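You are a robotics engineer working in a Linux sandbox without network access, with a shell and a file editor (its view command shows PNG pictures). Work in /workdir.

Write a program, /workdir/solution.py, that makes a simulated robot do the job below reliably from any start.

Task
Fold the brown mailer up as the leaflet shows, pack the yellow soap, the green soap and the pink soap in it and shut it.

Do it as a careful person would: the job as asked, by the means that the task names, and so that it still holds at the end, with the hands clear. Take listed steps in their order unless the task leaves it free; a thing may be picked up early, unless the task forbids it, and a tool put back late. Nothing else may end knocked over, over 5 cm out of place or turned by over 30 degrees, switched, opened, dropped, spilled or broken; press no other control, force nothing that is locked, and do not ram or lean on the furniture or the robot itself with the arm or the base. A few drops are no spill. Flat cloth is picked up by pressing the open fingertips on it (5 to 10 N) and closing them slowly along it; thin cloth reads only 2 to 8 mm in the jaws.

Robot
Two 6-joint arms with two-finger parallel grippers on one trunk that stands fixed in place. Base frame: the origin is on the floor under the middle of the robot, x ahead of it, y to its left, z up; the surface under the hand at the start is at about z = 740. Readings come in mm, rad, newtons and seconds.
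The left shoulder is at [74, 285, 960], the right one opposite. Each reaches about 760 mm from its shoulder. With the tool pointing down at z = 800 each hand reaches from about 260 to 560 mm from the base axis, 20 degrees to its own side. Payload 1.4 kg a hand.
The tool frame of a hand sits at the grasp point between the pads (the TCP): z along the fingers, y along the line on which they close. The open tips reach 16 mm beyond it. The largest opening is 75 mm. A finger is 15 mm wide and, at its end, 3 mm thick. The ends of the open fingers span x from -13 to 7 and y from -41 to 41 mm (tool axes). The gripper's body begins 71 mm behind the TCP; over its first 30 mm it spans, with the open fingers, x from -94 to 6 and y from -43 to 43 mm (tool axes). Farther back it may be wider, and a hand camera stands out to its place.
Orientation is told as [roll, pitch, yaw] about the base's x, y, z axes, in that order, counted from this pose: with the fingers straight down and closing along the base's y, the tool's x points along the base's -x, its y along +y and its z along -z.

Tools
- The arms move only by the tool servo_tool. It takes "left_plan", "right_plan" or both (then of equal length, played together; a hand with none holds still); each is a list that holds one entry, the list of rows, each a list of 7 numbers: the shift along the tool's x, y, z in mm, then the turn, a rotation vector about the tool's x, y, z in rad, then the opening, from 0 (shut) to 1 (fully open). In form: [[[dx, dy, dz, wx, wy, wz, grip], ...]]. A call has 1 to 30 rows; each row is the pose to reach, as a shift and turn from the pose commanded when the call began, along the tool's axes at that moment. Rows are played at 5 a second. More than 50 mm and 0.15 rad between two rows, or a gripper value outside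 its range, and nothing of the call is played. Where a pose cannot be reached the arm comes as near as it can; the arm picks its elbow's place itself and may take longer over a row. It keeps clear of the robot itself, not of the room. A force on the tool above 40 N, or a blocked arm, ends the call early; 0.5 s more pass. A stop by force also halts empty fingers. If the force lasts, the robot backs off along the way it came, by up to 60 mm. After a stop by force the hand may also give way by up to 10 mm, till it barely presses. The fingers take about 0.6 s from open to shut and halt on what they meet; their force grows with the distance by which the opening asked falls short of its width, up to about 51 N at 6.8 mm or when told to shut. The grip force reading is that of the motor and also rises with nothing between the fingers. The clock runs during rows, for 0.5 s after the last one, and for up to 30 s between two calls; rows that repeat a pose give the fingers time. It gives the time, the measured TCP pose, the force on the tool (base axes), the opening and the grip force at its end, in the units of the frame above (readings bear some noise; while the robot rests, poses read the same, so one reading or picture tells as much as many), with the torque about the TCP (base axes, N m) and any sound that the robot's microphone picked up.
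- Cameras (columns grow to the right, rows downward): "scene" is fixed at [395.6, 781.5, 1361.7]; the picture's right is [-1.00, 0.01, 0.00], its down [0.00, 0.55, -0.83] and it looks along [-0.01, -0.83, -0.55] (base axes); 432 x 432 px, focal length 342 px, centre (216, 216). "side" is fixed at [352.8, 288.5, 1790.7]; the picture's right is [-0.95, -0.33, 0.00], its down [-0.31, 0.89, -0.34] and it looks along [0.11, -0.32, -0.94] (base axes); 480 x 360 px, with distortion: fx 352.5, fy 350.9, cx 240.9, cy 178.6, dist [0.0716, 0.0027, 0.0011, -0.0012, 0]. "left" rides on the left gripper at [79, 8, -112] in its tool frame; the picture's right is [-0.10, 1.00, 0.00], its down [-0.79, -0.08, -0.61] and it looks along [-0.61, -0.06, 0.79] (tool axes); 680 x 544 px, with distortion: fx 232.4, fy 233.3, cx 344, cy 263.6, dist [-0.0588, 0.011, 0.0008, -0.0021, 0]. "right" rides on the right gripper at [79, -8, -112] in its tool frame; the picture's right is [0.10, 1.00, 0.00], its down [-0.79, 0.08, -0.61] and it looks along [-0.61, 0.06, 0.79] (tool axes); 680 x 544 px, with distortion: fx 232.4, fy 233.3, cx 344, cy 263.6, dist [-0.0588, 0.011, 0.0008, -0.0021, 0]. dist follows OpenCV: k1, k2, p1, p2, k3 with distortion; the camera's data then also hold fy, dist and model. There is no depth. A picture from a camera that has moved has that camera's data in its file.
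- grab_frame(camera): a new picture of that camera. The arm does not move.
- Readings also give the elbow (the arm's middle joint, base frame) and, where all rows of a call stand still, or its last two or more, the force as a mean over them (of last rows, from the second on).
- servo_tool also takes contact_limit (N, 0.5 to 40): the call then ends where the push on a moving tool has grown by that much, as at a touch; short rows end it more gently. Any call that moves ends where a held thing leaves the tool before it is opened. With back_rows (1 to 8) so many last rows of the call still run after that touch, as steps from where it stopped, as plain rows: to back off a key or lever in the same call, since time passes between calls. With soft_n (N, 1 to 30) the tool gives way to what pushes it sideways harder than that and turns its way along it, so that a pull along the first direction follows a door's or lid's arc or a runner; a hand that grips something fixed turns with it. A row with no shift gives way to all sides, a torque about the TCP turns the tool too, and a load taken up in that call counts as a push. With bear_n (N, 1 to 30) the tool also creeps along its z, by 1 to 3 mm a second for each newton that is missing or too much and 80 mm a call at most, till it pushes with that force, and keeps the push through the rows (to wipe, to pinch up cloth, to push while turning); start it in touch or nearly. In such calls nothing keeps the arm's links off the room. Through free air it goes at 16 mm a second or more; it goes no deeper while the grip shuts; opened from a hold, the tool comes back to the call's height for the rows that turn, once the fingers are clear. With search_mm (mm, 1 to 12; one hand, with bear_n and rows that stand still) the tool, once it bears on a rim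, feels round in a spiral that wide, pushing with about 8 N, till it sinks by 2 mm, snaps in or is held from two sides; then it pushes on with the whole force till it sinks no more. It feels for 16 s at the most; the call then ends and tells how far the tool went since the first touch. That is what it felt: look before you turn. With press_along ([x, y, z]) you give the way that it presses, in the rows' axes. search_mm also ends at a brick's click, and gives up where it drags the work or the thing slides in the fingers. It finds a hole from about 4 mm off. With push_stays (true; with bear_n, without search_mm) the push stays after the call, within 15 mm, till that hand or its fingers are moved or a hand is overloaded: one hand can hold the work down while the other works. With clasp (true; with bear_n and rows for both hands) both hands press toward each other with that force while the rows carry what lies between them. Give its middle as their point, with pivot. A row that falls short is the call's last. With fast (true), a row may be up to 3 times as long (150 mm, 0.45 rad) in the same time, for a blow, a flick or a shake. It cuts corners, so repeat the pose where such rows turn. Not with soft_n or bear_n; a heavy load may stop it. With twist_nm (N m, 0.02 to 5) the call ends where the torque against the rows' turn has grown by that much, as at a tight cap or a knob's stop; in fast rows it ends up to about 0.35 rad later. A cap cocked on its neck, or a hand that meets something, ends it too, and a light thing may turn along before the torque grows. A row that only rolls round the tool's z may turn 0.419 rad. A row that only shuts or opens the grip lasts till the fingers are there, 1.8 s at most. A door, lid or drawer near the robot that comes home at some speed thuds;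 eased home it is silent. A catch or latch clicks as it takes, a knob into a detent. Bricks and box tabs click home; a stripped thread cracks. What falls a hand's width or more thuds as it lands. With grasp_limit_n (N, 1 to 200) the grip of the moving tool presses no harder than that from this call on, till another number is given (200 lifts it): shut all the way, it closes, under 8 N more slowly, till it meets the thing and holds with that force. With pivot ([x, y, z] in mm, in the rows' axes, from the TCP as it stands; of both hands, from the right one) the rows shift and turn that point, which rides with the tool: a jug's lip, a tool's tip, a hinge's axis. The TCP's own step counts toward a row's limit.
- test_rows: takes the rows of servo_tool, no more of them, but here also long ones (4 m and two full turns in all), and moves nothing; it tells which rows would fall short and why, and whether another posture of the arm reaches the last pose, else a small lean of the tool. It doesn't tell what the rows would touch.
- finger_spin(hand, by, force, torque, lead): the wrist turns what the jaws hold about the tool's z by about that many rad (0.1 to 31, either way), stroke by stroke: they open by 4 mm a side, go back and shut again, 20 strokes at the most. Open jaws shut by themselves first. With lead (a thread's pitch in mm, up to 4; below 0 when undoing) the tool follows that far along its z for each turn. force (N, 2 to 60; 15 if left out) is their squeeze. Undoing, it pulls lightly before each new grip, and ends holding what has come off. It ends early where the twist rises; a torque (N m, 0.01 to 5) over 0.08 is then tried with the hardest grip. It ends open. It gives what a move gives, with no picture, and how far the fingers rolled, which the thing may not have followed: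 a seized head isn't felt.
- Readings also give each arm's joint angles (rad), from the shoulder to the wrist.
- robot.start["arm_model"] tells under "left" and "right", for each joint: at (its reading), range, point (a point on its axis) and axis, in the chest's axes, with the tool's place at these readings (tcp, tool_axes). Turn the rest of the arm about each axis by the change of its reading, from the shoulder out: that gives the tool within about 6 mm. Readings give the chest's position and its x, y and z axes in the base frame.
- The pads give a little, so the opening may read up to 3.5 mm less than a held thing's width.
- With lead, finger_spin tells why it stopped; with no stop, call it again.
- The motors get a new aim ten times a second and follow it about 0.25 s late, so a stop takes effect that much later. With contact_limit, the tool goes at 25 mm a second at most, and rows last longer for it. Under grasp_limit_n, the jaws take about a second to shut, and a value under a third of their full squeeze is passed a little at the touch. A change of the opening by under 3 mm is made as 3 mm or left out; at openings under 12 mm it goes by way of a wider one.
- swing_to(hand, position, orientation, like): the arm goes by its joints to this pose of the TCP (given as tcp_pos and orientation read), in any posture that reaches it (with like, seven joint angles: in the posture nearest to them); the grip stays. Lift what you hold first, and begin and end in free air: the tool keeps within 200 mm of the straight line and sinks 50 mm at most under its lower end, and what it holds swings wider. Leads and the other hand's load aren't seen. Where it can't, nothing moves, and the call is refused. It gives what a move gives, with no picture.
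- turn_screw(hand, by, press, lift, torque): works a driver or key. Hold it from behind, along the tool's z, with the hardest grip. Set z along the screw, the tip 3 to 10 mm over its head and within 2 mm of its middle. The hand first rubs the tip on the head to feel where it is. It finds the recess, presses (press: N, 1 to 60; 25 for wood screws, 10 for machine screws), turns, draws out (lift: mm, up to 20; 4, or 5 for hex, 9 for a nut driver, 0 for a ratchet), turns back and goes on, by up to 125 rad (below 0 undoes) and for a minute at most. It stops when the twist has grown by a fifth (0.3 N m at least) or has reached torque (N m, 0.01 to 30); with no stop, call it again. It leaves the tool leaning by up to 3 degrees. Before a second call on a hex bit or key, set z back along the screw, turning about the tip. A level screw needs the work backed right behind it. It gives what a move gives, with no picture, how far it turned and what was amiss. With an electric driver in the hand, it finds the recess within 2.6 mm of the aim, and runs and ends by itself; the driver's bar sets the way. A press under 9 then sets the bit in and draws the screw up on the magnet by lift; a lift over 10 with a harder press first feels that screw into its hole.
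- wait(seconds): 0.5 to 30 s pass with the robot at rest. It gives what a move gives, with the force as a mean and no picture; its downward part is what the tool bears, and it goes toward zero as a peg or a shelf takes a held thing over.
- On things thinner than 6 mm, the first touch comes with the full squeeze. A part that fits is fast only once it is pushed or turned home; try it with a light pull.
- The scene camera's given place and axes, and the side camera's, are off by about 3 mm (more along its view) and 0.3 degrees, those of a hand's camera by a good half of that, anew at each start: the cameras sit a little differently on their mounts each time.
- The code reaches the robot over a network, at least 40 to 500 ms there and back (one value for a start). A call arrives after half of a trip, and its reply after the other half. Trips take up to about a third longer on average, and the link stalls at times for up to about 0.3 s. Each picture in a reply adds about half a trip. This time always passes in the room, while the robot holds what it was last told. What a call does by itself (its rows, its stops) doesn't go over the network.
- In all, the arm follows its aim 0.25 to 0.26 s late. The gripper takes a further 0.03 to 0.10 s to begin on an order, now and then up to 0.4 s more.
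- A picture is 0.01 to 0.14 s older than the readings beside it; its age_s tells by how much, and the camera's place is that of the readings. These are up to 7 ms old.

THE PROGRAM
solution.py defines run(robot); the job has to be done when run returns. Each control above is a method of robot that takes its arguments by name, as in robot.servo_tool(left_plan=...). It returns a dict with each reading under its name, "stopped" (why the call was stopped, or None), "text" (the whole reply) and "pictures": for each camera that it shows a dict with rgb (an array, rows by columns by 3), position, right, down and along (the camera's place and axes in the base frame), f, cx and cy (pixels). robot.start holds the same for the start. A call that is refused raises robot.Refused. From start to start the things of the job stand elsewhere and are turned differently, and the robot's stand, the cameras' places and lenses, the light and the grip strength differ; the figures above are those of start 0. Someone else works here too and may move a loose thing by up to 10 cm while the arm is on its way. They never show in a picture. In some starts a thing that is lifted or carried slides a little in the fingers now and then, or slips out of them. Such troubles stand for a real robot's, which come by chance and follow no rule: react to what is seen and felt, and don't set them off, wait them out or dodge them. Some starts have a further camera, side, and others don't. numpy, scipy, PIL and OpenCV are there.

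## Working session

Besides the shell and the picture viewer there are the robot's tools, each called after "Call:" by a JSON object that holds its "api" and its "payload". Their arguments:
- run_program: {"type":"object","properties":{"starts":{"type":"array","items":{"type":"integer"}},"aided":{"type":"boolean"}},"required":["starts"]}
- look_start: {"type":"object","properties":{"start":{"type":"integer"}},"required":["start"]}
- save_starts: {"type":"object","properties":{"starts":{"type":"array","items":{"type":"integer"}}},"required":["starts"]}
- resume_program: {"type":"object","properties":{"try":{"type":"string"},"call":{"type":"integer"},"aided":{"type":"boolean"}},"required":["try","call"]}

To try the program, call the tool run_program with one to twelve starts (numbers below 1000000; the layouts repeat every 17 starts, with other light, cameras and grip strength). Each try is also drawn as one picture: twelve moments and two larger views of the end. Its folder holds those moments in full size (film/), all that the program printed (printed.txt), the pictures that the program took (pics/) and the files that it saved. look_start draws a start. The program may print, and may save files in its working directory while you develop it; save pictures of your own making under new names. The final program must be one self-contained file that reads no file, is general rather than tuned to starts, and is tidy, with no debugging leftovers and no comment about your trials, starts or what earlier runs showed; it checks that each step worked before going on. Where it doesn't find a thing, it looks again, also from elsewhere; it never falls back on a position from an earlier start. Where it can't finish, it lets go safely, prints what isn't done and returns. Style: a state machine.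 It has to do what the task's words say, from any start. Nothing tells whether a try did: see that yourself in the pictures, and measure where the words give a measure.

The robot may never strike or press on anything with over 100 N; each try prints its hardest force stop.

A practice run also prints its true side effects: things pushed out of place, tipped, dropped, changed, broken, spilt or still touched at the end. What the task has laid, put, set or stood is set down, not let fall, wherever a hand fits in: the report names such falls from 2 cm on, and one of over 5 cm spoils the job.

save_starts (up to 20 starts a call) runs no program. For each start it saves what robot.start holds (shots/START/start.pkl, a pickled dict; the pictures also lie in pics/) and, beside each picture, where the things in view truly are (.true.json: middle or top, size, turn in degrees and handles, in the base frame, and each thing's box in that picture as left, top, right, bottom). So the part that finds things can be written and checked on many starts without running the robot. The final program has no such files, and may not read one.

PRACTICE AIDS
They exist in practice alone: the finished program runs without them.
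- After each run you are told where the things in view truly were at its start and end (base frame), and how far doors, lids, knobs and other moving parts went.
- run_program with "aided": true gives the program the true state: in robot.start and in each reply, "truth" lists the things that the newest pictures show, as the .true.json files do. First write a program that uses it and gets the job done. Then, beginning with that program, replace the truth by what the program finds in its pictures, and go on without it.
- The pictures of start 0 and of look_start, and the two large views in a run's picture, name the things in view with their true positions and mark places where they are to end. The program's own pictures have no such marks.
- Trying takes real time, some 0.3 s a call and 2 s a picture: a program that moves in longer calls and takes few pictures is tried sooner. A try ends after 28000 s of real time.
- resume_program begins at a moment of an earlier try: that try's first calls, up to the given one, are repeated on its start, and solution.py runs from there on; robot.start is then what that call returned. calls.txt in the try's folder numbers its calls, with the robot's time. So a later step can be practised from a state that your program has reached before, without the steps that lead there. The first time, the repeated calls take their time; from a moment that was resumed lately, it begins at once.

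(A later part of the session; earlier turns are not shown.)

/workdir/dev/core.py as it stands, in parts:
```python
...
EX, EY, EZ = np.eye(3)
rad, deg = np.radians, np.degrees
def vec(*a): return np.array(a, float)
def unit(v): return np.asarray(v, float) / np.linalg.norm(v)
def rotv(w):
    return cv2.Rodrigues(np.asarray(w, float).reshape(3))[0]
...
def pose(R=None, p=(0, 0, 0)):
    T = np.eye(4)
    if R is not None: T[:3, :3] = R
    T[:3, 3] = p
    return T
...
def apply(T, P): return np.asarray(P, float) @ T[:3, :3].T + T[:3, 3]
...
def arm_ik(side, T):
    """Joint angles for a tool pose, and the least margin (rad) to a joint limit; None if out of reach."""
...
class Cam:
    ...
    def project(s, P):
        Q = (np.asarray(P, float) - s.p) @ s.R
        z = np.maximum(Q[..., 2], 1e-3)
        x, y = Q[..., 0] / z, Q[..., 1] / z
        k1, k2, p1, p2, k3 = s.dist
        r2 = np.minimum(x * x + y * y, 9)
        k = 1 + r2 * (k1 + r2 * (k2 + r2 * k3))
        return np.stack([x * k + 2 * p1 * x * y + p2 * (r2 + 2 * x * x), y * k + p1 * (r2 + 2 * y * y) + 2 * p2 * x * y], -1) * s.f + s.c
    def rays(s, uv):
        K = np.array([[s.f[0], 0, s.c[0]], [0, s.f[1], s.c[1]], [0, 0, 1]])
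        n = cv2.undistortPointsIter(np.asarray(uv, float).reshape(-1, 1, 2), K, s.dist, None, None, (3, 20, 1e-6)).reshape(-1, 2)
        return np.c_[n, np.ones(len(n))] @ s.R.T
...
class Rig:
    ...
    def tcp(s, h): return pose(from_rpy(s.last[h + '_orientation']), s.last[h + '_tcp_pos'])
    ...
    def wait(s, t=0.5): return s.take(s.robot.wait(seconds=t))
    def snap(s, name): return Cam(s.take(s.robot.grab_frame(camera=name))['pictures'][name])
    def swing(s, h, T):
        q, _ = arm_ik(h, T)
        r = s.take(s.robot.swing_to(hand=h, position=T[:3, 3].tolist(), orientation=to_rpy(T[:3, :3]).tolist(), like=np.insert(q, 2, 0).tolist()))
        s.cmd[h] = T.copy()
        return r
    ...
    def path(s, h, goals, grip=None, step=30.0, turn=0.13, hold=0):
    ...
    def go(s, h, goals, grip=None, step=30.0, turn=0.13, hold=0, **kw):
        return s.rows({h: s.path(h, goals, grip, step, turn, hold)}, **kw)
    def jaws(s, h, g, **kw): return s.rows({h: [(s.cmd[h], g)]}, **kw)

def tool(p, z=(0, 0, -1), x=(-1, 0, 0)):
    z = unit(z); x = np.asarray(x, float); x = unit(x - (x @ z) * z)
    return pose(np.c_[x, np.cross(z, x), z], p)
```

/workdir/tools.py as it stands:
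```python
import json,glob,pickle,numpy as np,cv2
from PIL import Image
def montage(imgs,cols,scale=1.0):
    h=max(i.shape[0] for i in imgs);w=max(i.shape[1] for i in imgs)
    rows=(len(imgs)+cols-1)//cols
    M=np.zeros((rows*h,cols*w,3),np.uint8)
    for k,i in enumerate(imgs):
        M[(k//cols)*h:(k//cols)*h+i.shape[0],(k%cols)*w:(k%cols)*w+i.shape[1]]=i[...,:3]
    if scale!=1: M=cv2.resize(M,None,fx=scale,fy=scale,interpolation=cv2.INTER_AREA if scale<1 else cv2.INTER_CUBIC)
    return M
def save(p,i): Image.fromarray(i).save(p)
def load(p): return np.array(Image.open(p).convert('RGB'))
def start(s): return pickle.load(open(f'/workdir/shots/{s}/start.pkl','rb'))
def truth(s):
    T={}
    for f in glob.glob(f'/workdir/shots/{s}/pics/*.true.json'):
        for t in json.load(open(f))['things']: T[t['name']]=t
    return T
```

View /workdir/tmp/m.png

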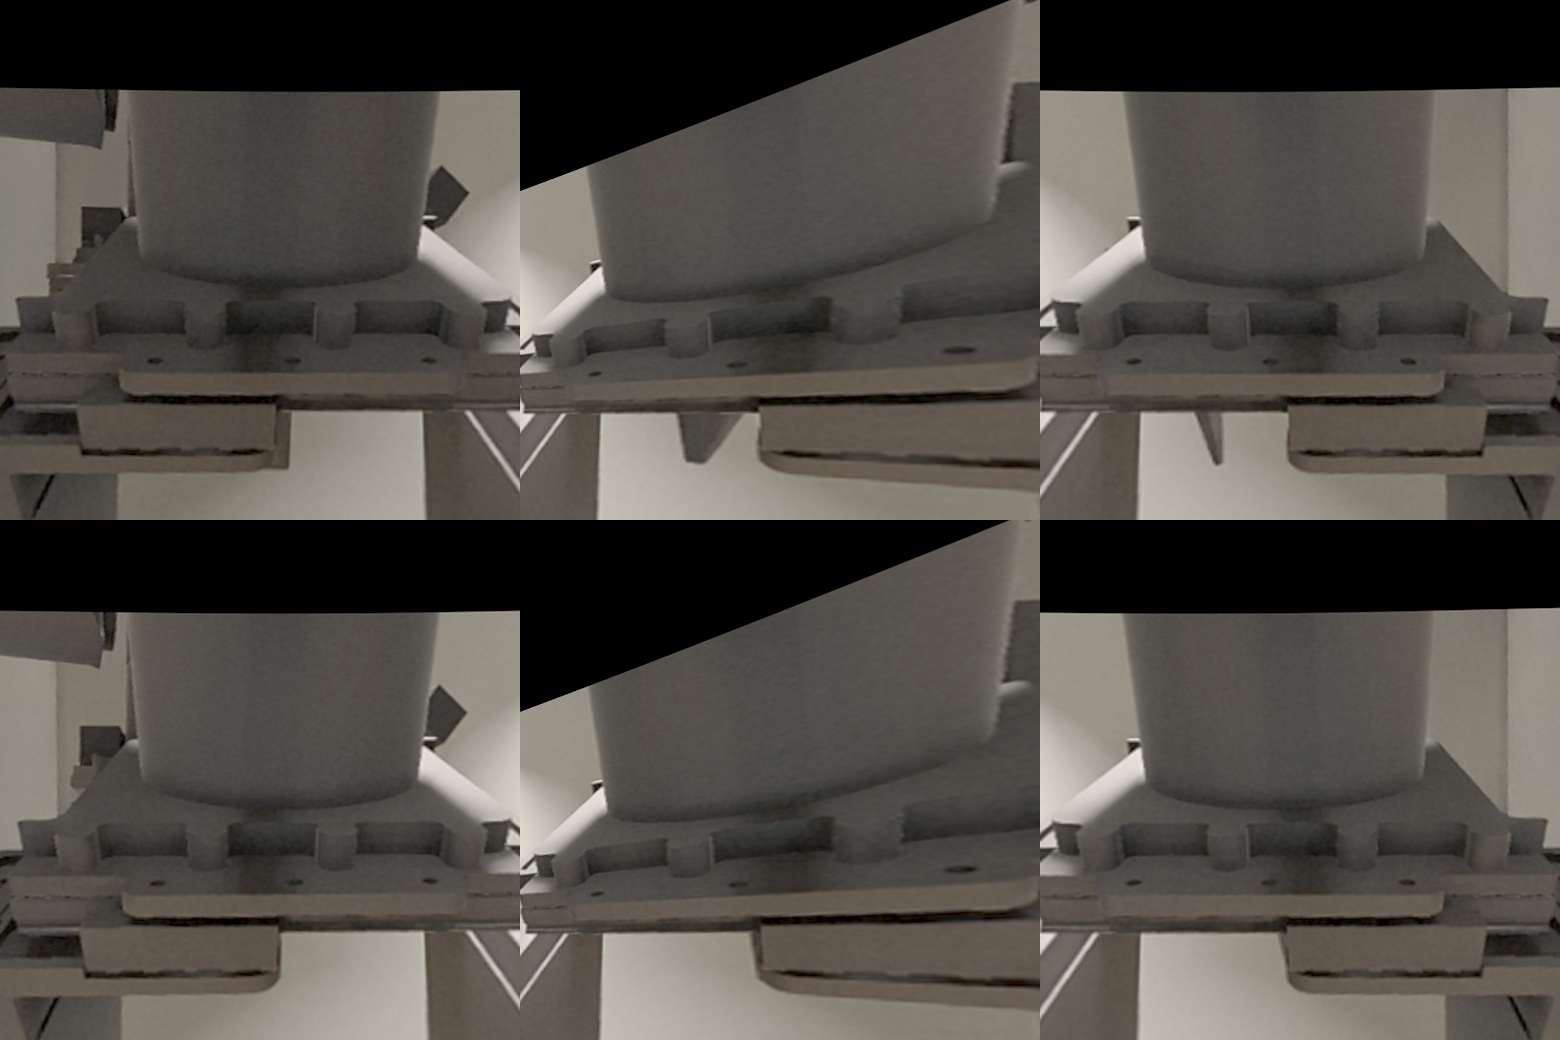

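View /workdir/tmp/m2.png

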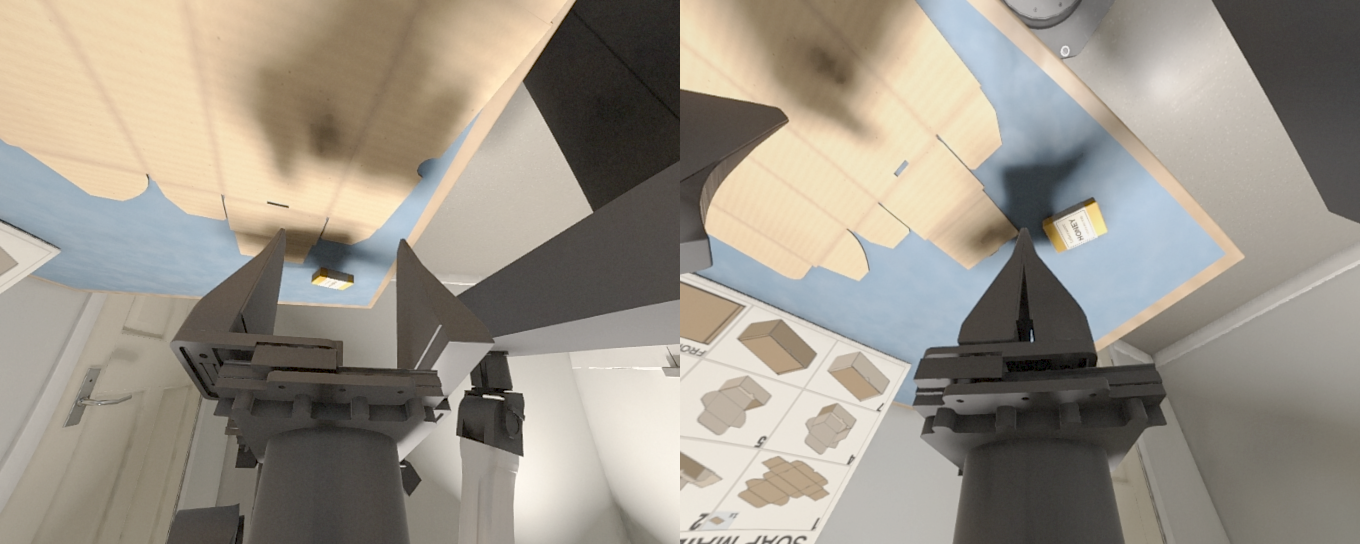

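```bash
cd /workdir/dev && cat > exp.py <<'EOF'
from core import *
import pickle
def run(robot):
    g=Rig(robot); out=[]
    g.swing('left',tool([330,170,900]))
    R=tool([400,-30,870],z=(0.2,1,0),x=(0,0,1))
    for R in (tool([440,20,930],z=(0,1,0),x=(-1,0,0)),):
        print(arm_ik('right',R))
    g.swing('right',R); g.wait(1)
    for gr in (1,0):
        g.jaws('left',gr)
        for yaw in (0,-90,-45,90):
            T=tool([330,130,890],x=rotv(EZ*rad(yaw))@vec(-1,0,0))
            if yaw==90: T=tool([330,200,890],x=rotv(EZ*rad(70))@vec(-1,0,0))
            g.go('left',T); g.wait(1)
            c=g.snap('right')
            out.append((gr,g.tcp('left'),g.tcp('right'),c,c))
    pickle.dump(out,open('out.pkl','wb'))
EOF
```

```text
(no output)
```

Call:
{"api": "run_program", "payload": {"starts": [0], "aided": true}}

```text
start 0: the program ran to its end; ended at 42 s after 29 calls; force stops 0; side effects: none; picture: runs/004_start0/film.png
truly, at the start (base frame, mm): brown mailer middle [371.0, -9.0, 741.0], turned -105.0 degrees; yellow soap middle [337.0, 270.0, 748.0], turned -115.0 degrees; brown mailer inside top [375.0, -10.0, 743.0], turned -105.0 degrees; green soap middle [333.0, -352.0, 748.0], turned -125.0 degrees; pink soap middle [510.0, -338.0, 748.0], turned -106.0 degrees; brown mailer right inner wall middle [320.0, -201.0, 741.0], turned to -0.0 degrees (shut 90.0, open 0.0); brown mailer right wall top middle [329.0, -168.0, 741.0], turned to -0.0 degrees (shut 90.0, open 0.0); brown mailer right outer wall middle [338.0, -134.0, 741.0], turned to -0.0 degrees (shut 90.0, open 0.0); brown mailer right back ear middle [420.0, -143.0, 741.0], turned to 0.0 degrees (shut 90.0, open 0.0); brown mailer front wall middle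 [291.0, 12.0, 741.0], turned to 0.0 degrees (shut 90.0, open 0.0); brown mailer right front ear middle [262.0, -102.0, 741.0], turned to -0.0 degrees (shut 90.0, open 0.0); brown mailer left front ear middle [322.0, 126.0, 741.0], turned to -0.0 degrees (shut 90.0, open 0.0); brown mailer right lid wing middle [502.0, -157.0, 741.0], turned to 0.0 degrees (shut 90.0, open 0.0); brown mailer left outer wall middle [404.0, 117.0, 741.0], turned to -0.0 degrees (shut 90.0, open 0.0); brown mailer back wall middle [452.0, -30.0, 741.0], turned to -0.0 degrees (shut 90.0, open 0.0); brown mailer left wall top middle [413.0, 151.0, 741.0], turned to -0.0 degrees (shut 90.0, open 0.0)
truly, at the end (base frame, mm): brown mailer middle [371.0, -9.0, 741.0], turned -105.0 degrees; yellow soap middle [337.0, 270.0, 748.0], turned -115.0 degrees; brown mailer inside top [375.0, -10.0, 743.0], turned -105.0 degrees; green soap middle [333.0, -352.0, 748.0], turned -125.0 degrees; pink soap middle [510.0, -338.0, 748.0], turned -106.0 degrees; brown mailer left front ear middle [322.0, 126.0, 741.0], turned to -0.0 degrees (shut 90.0, open 0.0); brown mailer left inner wall middle [422.0, 183.0, 741.0], turned to -0.0 degrees (shut 90.0, open 0.0); brown mailer left wall top middle [413.0, 151.0, 741.0], turned to -0.0 degrees (shut 90.0, open 0.0); brown mailer left outer wall middle [404.0, 117.0, 741.0], turned to -0.0 degrees (shut 90.0, open 0.0); brown mailer back wall middle [452.0, -30.0, 741.0], turned to -0.0 degrees (shut 90.0, open 0.0); brown mailer left back ear middle [480.0, 84.0, 741.0], turned to 0.0 degrees (shut 90.0, open 0.0); brown mailer lid middle [530.0, -51.0, 741.0], turned to -0.0 degrees (shut 90.0, open 0.0); brown mailer left lid wing middle [558.0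, 56.0, 741.0], turned to 0.0 degrees (shut 90.0, open 0.0); brown mailer front wall middle [291.0, 12.0, 741.0], turned to 0.0 degrees (shut 90.0, open 0.0); brown mailer right back ear middle [420.0, -143.0, 741.0], turned to 0.0 degrees (shut 90.0, open 0.0); brown mailer tuck flap middle [605.0, -71.0, 741.0], turned to -0.0 degrees (shut 90.0, open 0.0)
truly, parts that move: brown mailer right inner wall turns from 90 (shut) to 0 (open) degrees: -0 at the start, -0 to -0 on the way, -0 at the end; brown mailer right wall top turns from 90 (shut) to 0 (open) degrees: -0 at the start, -0 to -0 on the way, -0 at the end; brown mailer right outer wall turns from 90 (shut) to 0 (open) degrees: -0 at the start, -0 to -0 on the way, -0 at the end; brown mailer right back ear turns from 90 (shut) to 0 (open) degrees: 0 at the start, 0 to 0 on the way, 0 at the end; brown mailer front wall turns from 90 (shut) to 0 (open) degrees: 0 at the start, 0 to 0 on the way, 0 at the end; brown mailer right front ear turns from 90 (shut) to 0 (open) degrees: -0 at the start, -0 to -0 on the way, -0 at the end; brown mailer left front ear turns from 90 (shut) to 0 (open) degrees: -0 at the start, -0 to -0 on the way, -0 at the end; brown mailer right lid wing turns from 90 (shut) to 0 (open) degrees: 0 at the start, 0 to 0 on the way, 0 at the end
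(array([ 0.34776699,  0.87420369,  1.84831598, -1.15172334,  0.34776699,
        1.57079633]), 0.31276698785701507)
```

```bash
cd /workdir/dev && python3 -c "
import sys; sys.path.insert(0,'..')
from tools import *; from core import *
o=pickle.load(open(sorted(glob.glob('../runs/*/out.pkl'))[-1],'rb'))
ims=[]
for gr,TL,TR,c,c2 in o[:8]:
    n=TL[:3,3]-c.p; ax=np.argmax(np.abs(n@TL[:3,:2]))
    u,v=np.meshgrid(np.arange(-130,130,.5),np.arange(-220,40,.5))
    P=np.stack([u*(ax==1),u*(ax==0),v],-1)
    uv=c.project(apply(TL,P)).astype(np.float32)
    print(apply(inv(TL),c.p).round())
    im=cv2.remap(c.rgb,uv[...,0],uv[...,1],cv2.INTER_CUBIC)
    im=(255*(im/255.)**.55).astype(np.uint8)
    for k in range(20,520,40): im[:,k]=im[:,k]//2+60; im[k-20]=im[k-20]//2+60
    im[440,:,0]=255; im[:,260,0]=255
    ims.append(im)
save('../tmp/m.png',montage([ims[i] for i in (0,1,3,4,5,6)],3))
"
```

```text
[ -35. -223.  -34.]
[-223.   29.  -35.]
[-180. -135.  -32.]
[ 263. -133.  -36.]
[ -28. -222.  -31.]
[-223.   29.  -34.]
[-180. -135.  -31.]
[ 264. -132.  -35.]
```

View /workdir/tmp/m.png

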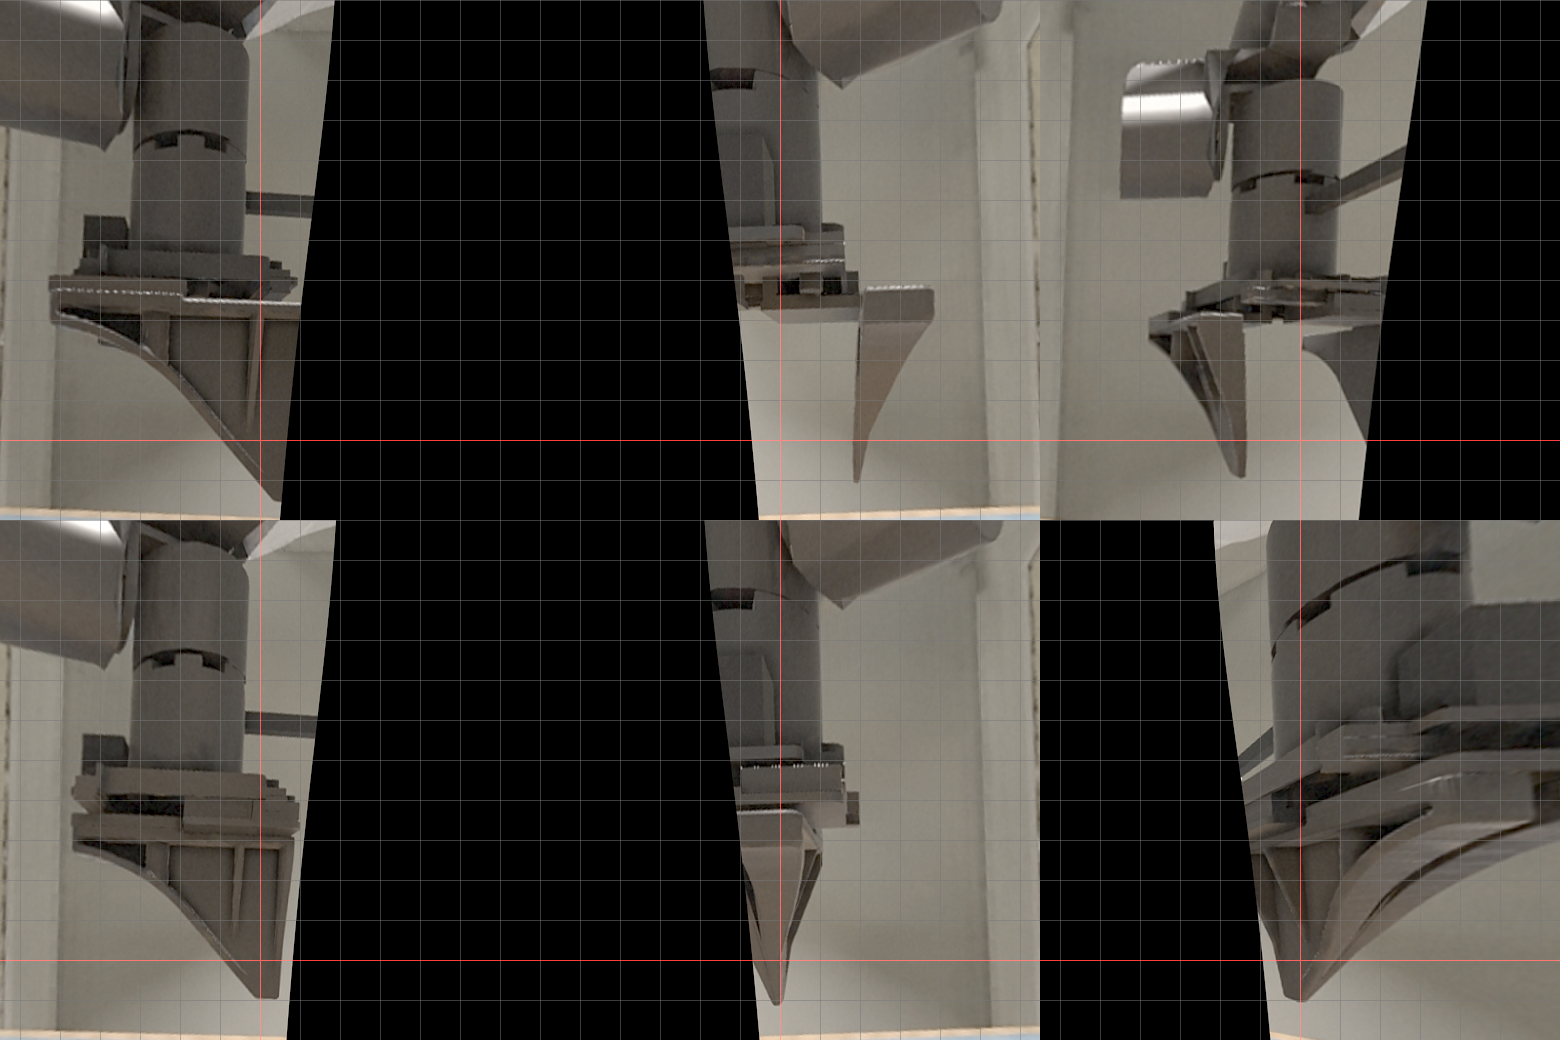

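```bash
cd /workdir/dev && cat > exp.py <<'EOF'
from core import *
import pickle
def run(robot):
    g=Rig(robot); out=[]
    m=g.truth['brown mailer']; M=pose(rotv(EZ*rad(m['yaw'])),m['centre'][:2]+[740])
    park={'left':tool([300,380,950]),'right':tool([300,-400,950])}
    for h,sg in (('right',1),('left',-1)):
        o='left' if h=='right' else 'right'
        g.swing(o,park[o])
        for p,tilt in (([sg*20,130,170],0),([sg*130,50,70],10),([sg*70,20,60],10),([sg*70,190,60],25),([sg*20,100,60],15)):
            T=M@tool(p,z=(0,np.sin(rad(tilt)),-np.cos(rad(tilt))),x=(0,-1,0))
            if arm_ik(h,T)[1]<0.02:
                T=M@tool(p,z=(-sg*.4,np.sin(rad(tilt))+.1,-np.cos(rad(tilt))),x=(0,-1,0))
            if arm_ik(h,T)[1]<0.02: continue
            g.go(h,T,grip=0); g.wait(1)
            out.append((h,g.tcp(h),g.snap(h)))
    pickle.dump((M,out),open('out.pkl','wb'))
EOF
```

```text
(no output)
```

Call:
{"api": "run_program", "payload": {"starts": [0], "aided": true}}

```text
start 0: the program ran to its end; ended at 35 s after 29 calls; force stops 0; side effects: none; picture: runs/005_start0/film.png
truly, at the start (base frame, mm): brown mailer middle [371.0, -9.0, 741.0], turned -105.0 degrees; yellow soap middle [337.0, 270.0, 748.0], turned -115.0 degrees; brown mailer inside top [375.0, -10.0, 743.0], turned -105.0 degrees; green soap middle [333.0, -352.0, 748.0], turned -125.0 degrees; pink soap middle [510.0, -338.0, 748.0], turned -106.0 degrees; brown mailer right inner wall middle [320.0, -201.0, 741.0], turned to -0.0 degrees (shut 90.0, open 0.0); brown mailer right wall top middle [329.0, -168.0, 741.0], turned to -0.0 degrees (shut 90.0, open 0.0); brown mailer right outer wall middle [338.0, -134.0, 741.0], turned to -0.0 degrees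 (shut 90.0, open 0.0); brown mailer right back ear middle [420.0, -143.0, 741.0], turned to 0.0 degrees (shut 90.0, open 0.0); brown mailer front wall middle [291.0, 12.0, 741.0], turned to 0.0 degrees (shut 90.0, open 0.0); brown mailer right front ear middle [262.0, -102.0, 741.0], turned to -0.0 degrees (shut 90.0, open 0.0); brown mailer left front ear middle [322.0, 126.0, 741.0], turned to -0.0 degrees (shut 90.0, open 0.0); brown mailer right lid wing middle [502.0, -157.0, 741.0], turned to 0.0 degrees (shut 90.0, open 0.0); brown mailer left outer wall middle [404.0, 117.0, 741.0], turned to -0.0 degrees (shut 90.0, open 0.0); brown mailer back wall middle [452.0, -30.0, 741.0], turned to -0.0 degrees (shut 90.0, open 0.0); brown mailer left wall top middle [413.0, 151.0, 741.0], turned to -0.0 degrees (shut 90.0, open 0.0)
truly, at the end (base frame, mm): brown mailer middle [371.0, -9.0, 741.0], turned -105.0 degrees; yellow soap middle [337.0, 270.0, 748.0], turned -115.0 degrees; brown mailer inside top [375.0, -10.0, 743.0], turned -105.0 degrees; green soap middle [333.0, -352.0, 748.0], turned -125.0 degrees; pink soap middle [510.0, -338.0, 748.0], turned -106.0 degrees; brown mailer back wall middle [452.0, -30.0, 741.0], turned to -0.0 degrees (shut 90.0, open 0.0); brown mailer lid middle [530.0, -51.0, 741.0], turned to -0.0 degrees (shut 90.0, open 0.0); brown mailer left back ear middle [480.0, 84.0, 741.0], turned to 0.0 degrees (shut 90.0, open 0.0); brown mailer left lid wing middle [558.0, 56.0, 741.0], turned to 0.0 degrees (shut 90.0, open 0.0); brown mailer right back ear middle [420.0, -143.0, 741.0], turned to 0.0 degrees (shut 90.0, open 0.0); brown mailer tuck flap middle [605.0, -71.0, 741.0], turned to -0.0 degrees (shut 90.0, open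 0.0); brown mailer right lid wing middle [502.0, -157.0, 741.0], turned to 0.0 degrees (shut 90.0, open 0.0); brown mailer left outer wall middle [404.0, 117.0, 741.0], turned to -0.0 degrees (shut 90.0, open 0.0); brown mailer left wall top middle [413.0, 151.0, 741.0], turned to -0.0 degrees (shut 90.0, open 0.0); brown mailer right outer wall middle [338.0, -134.0, 741.0], turned to -0.0 degrees (shut 90.0, open 0.0); brown mailer front wall middle [291.0, 12.0, 741.0], turned to 0.0 degrees (shut 90.0, open 0.0)
truly, parts that move: brown mailer right inner wall turns from 90 (shut) to 0 (open) degrees: -0 at the start, -0 to -0 on the way, -0 at the end; brown mailer right wall top turns from 90 (shut) to 0 (open) degrees: -0 at the start, -0 to -0 on the way, -0 at the end; brown mailer right outer wall turns from 90 (shut) to 0 (open) degrees: -0 at the start, -0 to -0 on the way, -0 at the end; brown mailer right back ear turns from 90 (shut) to 0 (open) degrees: 0 at the start, 0 to 0 on the way, 0 at the end; brown mailer front wall turns from 90 (shut) to 0 (open) degrees: 0 at the start, 0 to 0 on the way, 0 at the end; brown mailer right front ear turns from 90 (shut) to 0 (open) degrees: -0 at the start, -0 to -0 on the way, -0 at the end; brown mailer left front ear turns from 90 (shut) to 0 (open) degrees: -0 at the start, -0 to -0 on the way, -0 at the end; brown mailer right lid wing turns from 90 (shut) to 0 (open) degrees: 0 at the start, 0 to 0 on the way, 0 at the end
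```

```bash
cd /workdir/dev && python3 -c "
import sys; sys.path.insert(0,'..')
from tools import *; from core import *
M,o=pickle.load(open(sorted(glob.glob('../runs/*/out.pkl'))[-1],'rb'))
ims=[]
for h,T,c in o:
    u,v=np.meshgrid(np.arange(-260,260,1.),np.arange(300,-140,-1.))
    uv=c.project(apply(M,np.stack([u,v,0*u+3],-1))).astype(np.float32)
    im=cv2.remap(c.rgb,uv[...,0],uv[...,1],cv2.INTER_CUBIC)
    for x in (-98,98): im[::3,260+x]=(255,0,0)
    for y in (-51,52,115,214): im[300-y,::3]=(255,0,0)
    ims.append(im)
save('../tmp/m.png',montage(ims,3))
"
```

```text
(no output)
```

View /workdir/tmp/m.png

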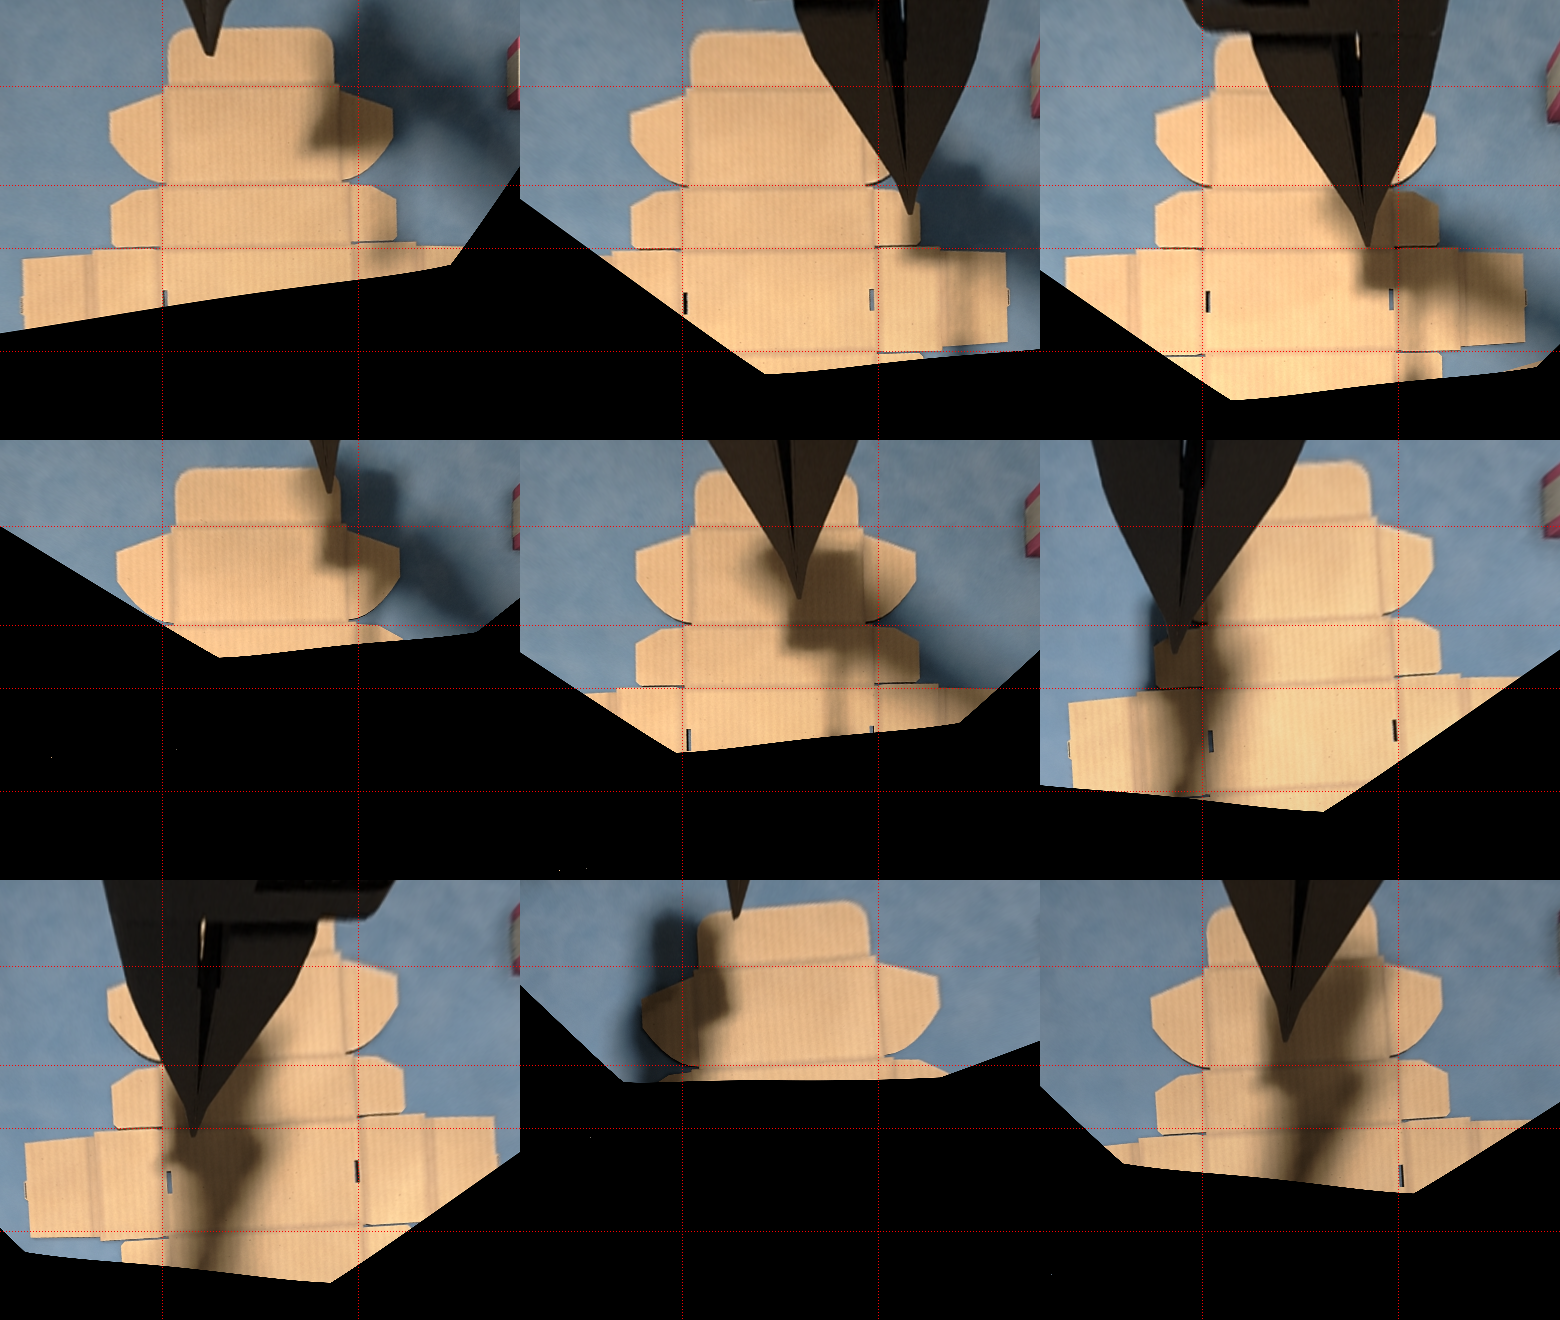

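```bash
cd /workdir/dev && cat > outline.py <<'EOF'
import sys; sys.path.insert(0,'..')
from tools import *; from core import *
from scipy.optimize import least_squares
from scipy.ndimage import map_coordinates, gaussian_filter1d
M,o=pickle.load(open('../runs/005_start0/out.pkl','rb'))
L=[]
for s in (-1,1):
    L+=[((s*98.3,-48),(s*98.3,-15)),((s*98.3,15),(s*98.3,48)),((s*164.7,-42),(s*164.7,42)),((s*86.5,125),(s*86.5,205)),((s*95,58),(s*95,108)),((s*95,-58),(s*95,-108))]
L+=[((-85,y),(85,y)) for y in (-51.5,51.5,114.8)]+[((-75,214.1),(75,214.1))]
P=[];N=[]
for a,b in L:
    a,b=vec(*a,3),vec(*b,3); n=int(np.linalg.norm(b-a)/6)
    for t in np.linspace(0,1,n): P.append(a+t*(b-a)); N.append(np.cross(unit(b-a),EZ))
P=np.array(P);N=np.array(N);Tn=np.cross(EZ,N)
ims=[]
for h,T,c in o:
    gl=np.log(cv2.GaussianBlur(c.rgb[...,1].astype(np.float32),(0,0),.7)+5)
    def W(x): return M@pose(rotv(x[:3]/200),x[3:])
    x=np.zeros(6)
    for rng in (14,12,8,6,4,3):
        s=np.arange(-rng-6,rng+6.01,.25)
        pr=0
        for k in np.arange(-3,3.1,1):
            uv=c.project(apply(W(x),P[:,None]+N[:,None]*s[None,:,None]+k*Tn[:,None]))
            pr=pr+map_coordinates(gl,[uv[...,1],uv[...,0]],order=1,cval=np.nan)/7
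        ok=np.isfinite(pr).all(1)&(np.nan_to_num(pr).min(1)>4)
        pr=np.nan_to_num(pr)
        r=gaussian_filter1d(pr,8,axis=1,order=2)[:,24:-24]; s=s[24:-24]
        j=r.argmax(1); Q=c.project(apply(W(x),P+N*s[j][:,None]))
        def f(y):
            Tm=inv(W(y)); d=c.rays(Q[ok])@Tm[:3,:3].T; p=apply(Tm,c.p)
            X=p+d*((3-p[2])/d[:,2:])
            return np.r_[((X-P[ok])*N[ok]).sum(1),y*.01]
        res=least_squares(f,x,loss='cauchy',f_scale=rng/5); x=res.x
    print(h,ok.sum(),np.median(np.abs(res.fun)).round(2),x.round(1))
    u,v=np.meshgrid(np.arange(-250,250,.25),np.arange(290,-130,-.25))
    uv=c.project(apply(W(x),np.stack([u,v,0*u+3],-1))).astype(np.float32)
    ims.append(cv2.remap(c.rgb,uv[...,0],uv[...,1],cv2.INTER_CUBIC))
def grid(im):
    im=im.copy()
    for k in range(0,2000,40): im[::(4 if (k-1000)%200 else 1),k]=(255,0,0)
    for k in range(0,1680,40): im[k,::(4 if (k-1160)%200 else 1)]=(255,0,0)
    return im
save('../tmp/m.png',grid(ims[2])[650:1400,1000:])
save('../tmp/m2.png',grid(ims[3])[:900,900:1700])
pickle.dump(ims,open('../tmp/rect.pkl','wb'))
EOF
python3 outline.py
```

```text
right 143 0.42 [-1.6  8.8  6.  -2.3  1.5  0.3]
right 161 0.29 [-0.   4.3  5.7 -1.2 -0.8 -1.2]
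right 160 0.43 [-2.2  7.5  4.9 -0.8  1.1 -2.6]
right 79 0.2 [-1.4  3.1  5.6  4.3  1.1  1.2]
right 129 0.4 [-0.5  5.2  5.5  1.4  2.4 -2.1]
left 140 0.29 [-1.6 -3.1  8.9 -3.1  3.4  2.1]
left 148 0.47 [-0.2  6.6 10.7  1.   1.3  6.2]Traceback (most recent call last):
  File "/workdir/dev/outline.py", line 34, in <module>
    res=least_squares(f,x,loss='cauchy',f_scale=rng/5); x=res.x
    return func(*args, **kwargs)
    vector_fun = VectorFunction(
        fun_wrapped,
    ...<6 lines>...
        workers=workers
    )
    self._update_fun()
    ~~~~~~~~~~~~~~~~^^
    self.f = self.fun_wrapped(xp_copy(self.x))
             ~~~~~~~~~~~~~~~~^^^^^^^^^^^^^^^^^
    return np.atleast_1d(self.fun(x))
                         ~~~~~~~~^^^
    return self.f(x, *self.args, **self.kwargs)
           ~~~~~~^^^^^^^^^^^^^^^^^^^^^^^^^^^^^^
  File "/workdir/dev/outline.py", line 31, in f
    Tm=inv(W(y)); d=c.rays(Q[ok])@Tm[:3,:3].T; p=apply(Tm,c.p)
                    ~~~~~~^^^^^^^
  File "/workdir/dev/core.py", line 100, in rays
    n = cv2.undistortPointsIter(np.asarray(uv, float).reshape(-1, 1, 2), K, s.dist, None, None, (3, 20, 1e-6)).reshape(-1, 2)
        ~~~~~~~~~~~~~~~~~~~~~~~^^^^^^^^^^^^^^^^^^^^^^^^^^^^^^^^^^^^^^^^^^^^^^^^^^^^^^^^^^^^^^^^^^^^^^^^^^^^^^^
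cv2.error: OpenCV(4.12.0) /io/opencv/modules/calib3d/src/undistort.dispatch.cpp:347: error: (-215:Assertion failed) CV_IS_MAT(_src) && CV_IS_MAT(_dst) && (_src->rows == 1 || _src->cols == 1) && (_dst->rows == 1 || _dst->cols == 1) && _src->cols + _src->rows - 1 == _dst->rows + _dst->cols - 1 && (CV_MAT_TYPE(_src->type) == CV_32FC2 || CV_MAT_TYPE(_src->type) == CV_64FC2) && (CV_MAT_TYPE(_dst->type) == CV_32FC2 || CV_MAT_TYPE(_dst->type) == CV_64FC2) in function 'cvUndistortPointsInternal'
```

View /workdir/tmp/m.png

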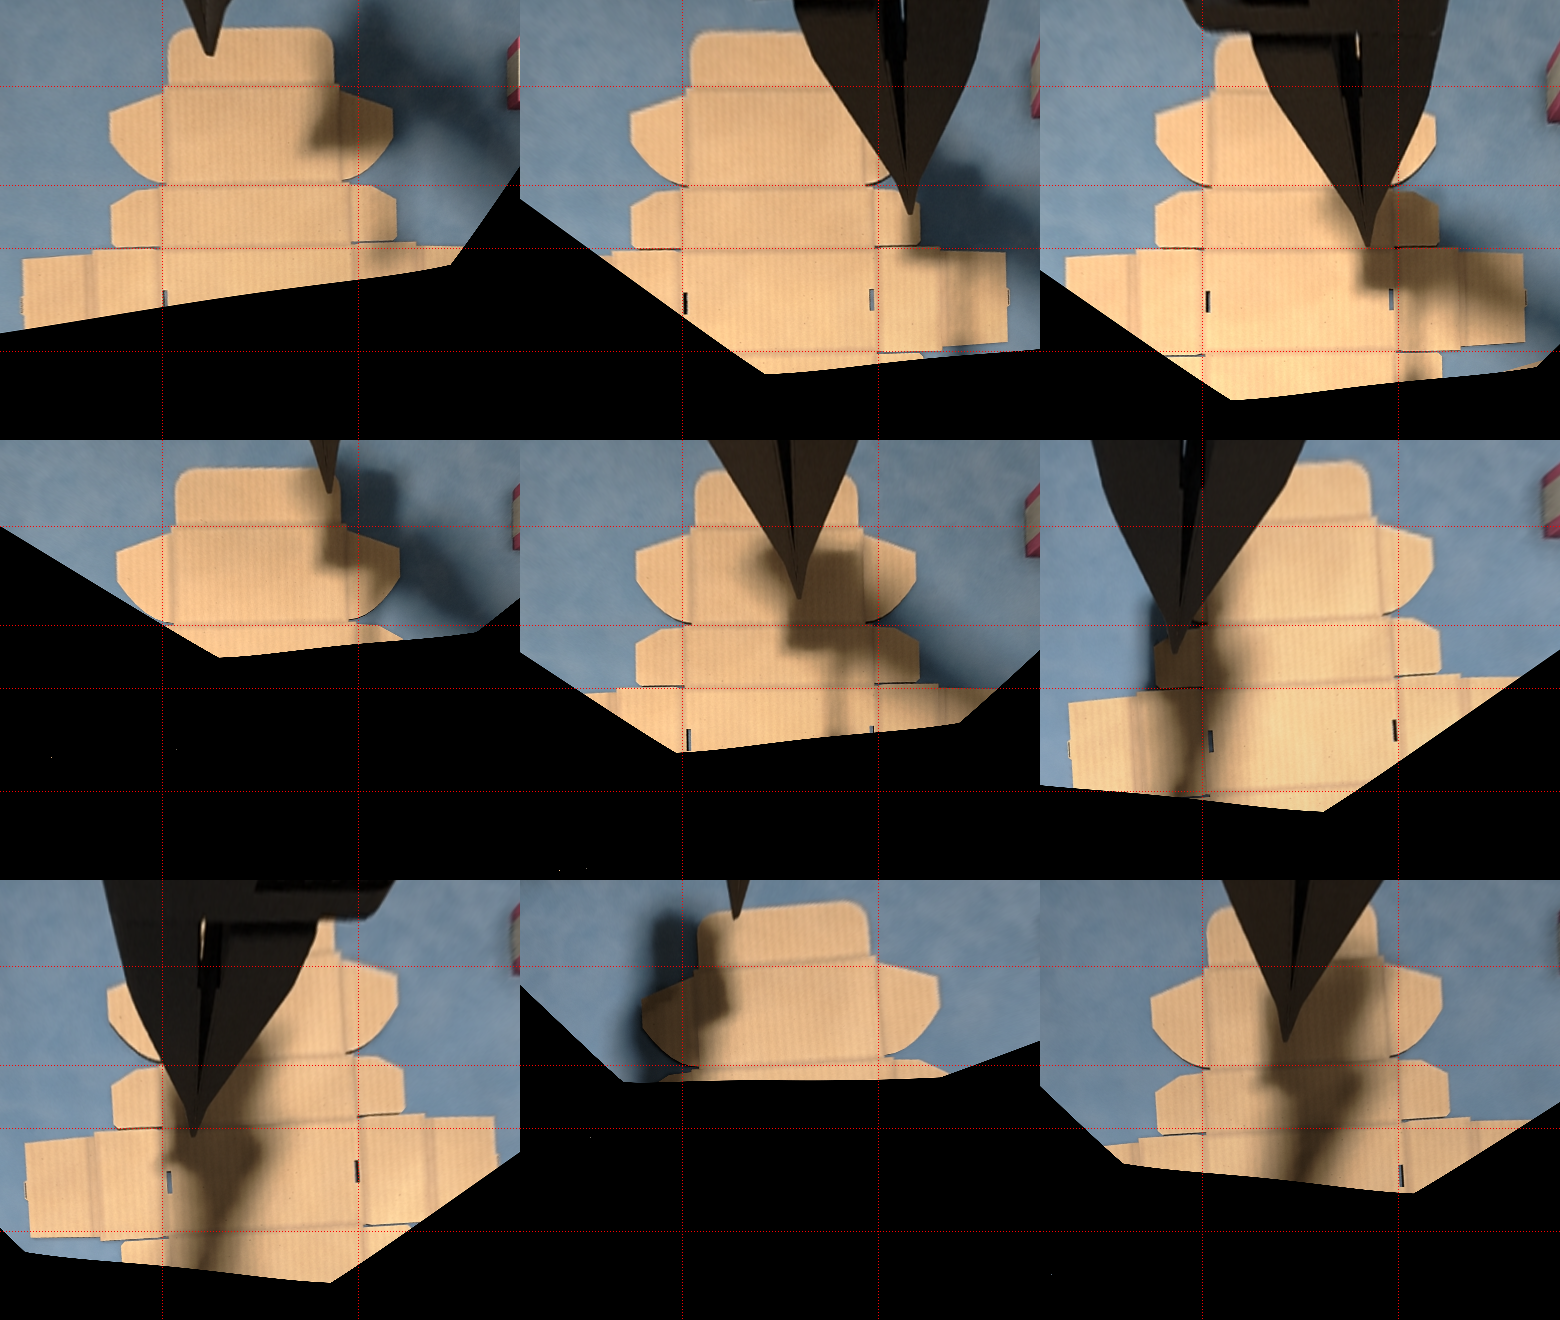

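```bash
cd /workdir/dev && sed -i 's/for h,T,c in o:/for h,T,c in o[:7]:/' outline.py && sed -i "s#^save('../tmp/m.png'.*#save('../tmp/m.png',montage([grid(ims[1])[650:1450,1200:],grid(ims[3])[:800,900:1700]],2))#" outline.py && python3 outline.py >/dev/null
```

```text
(no output)
```

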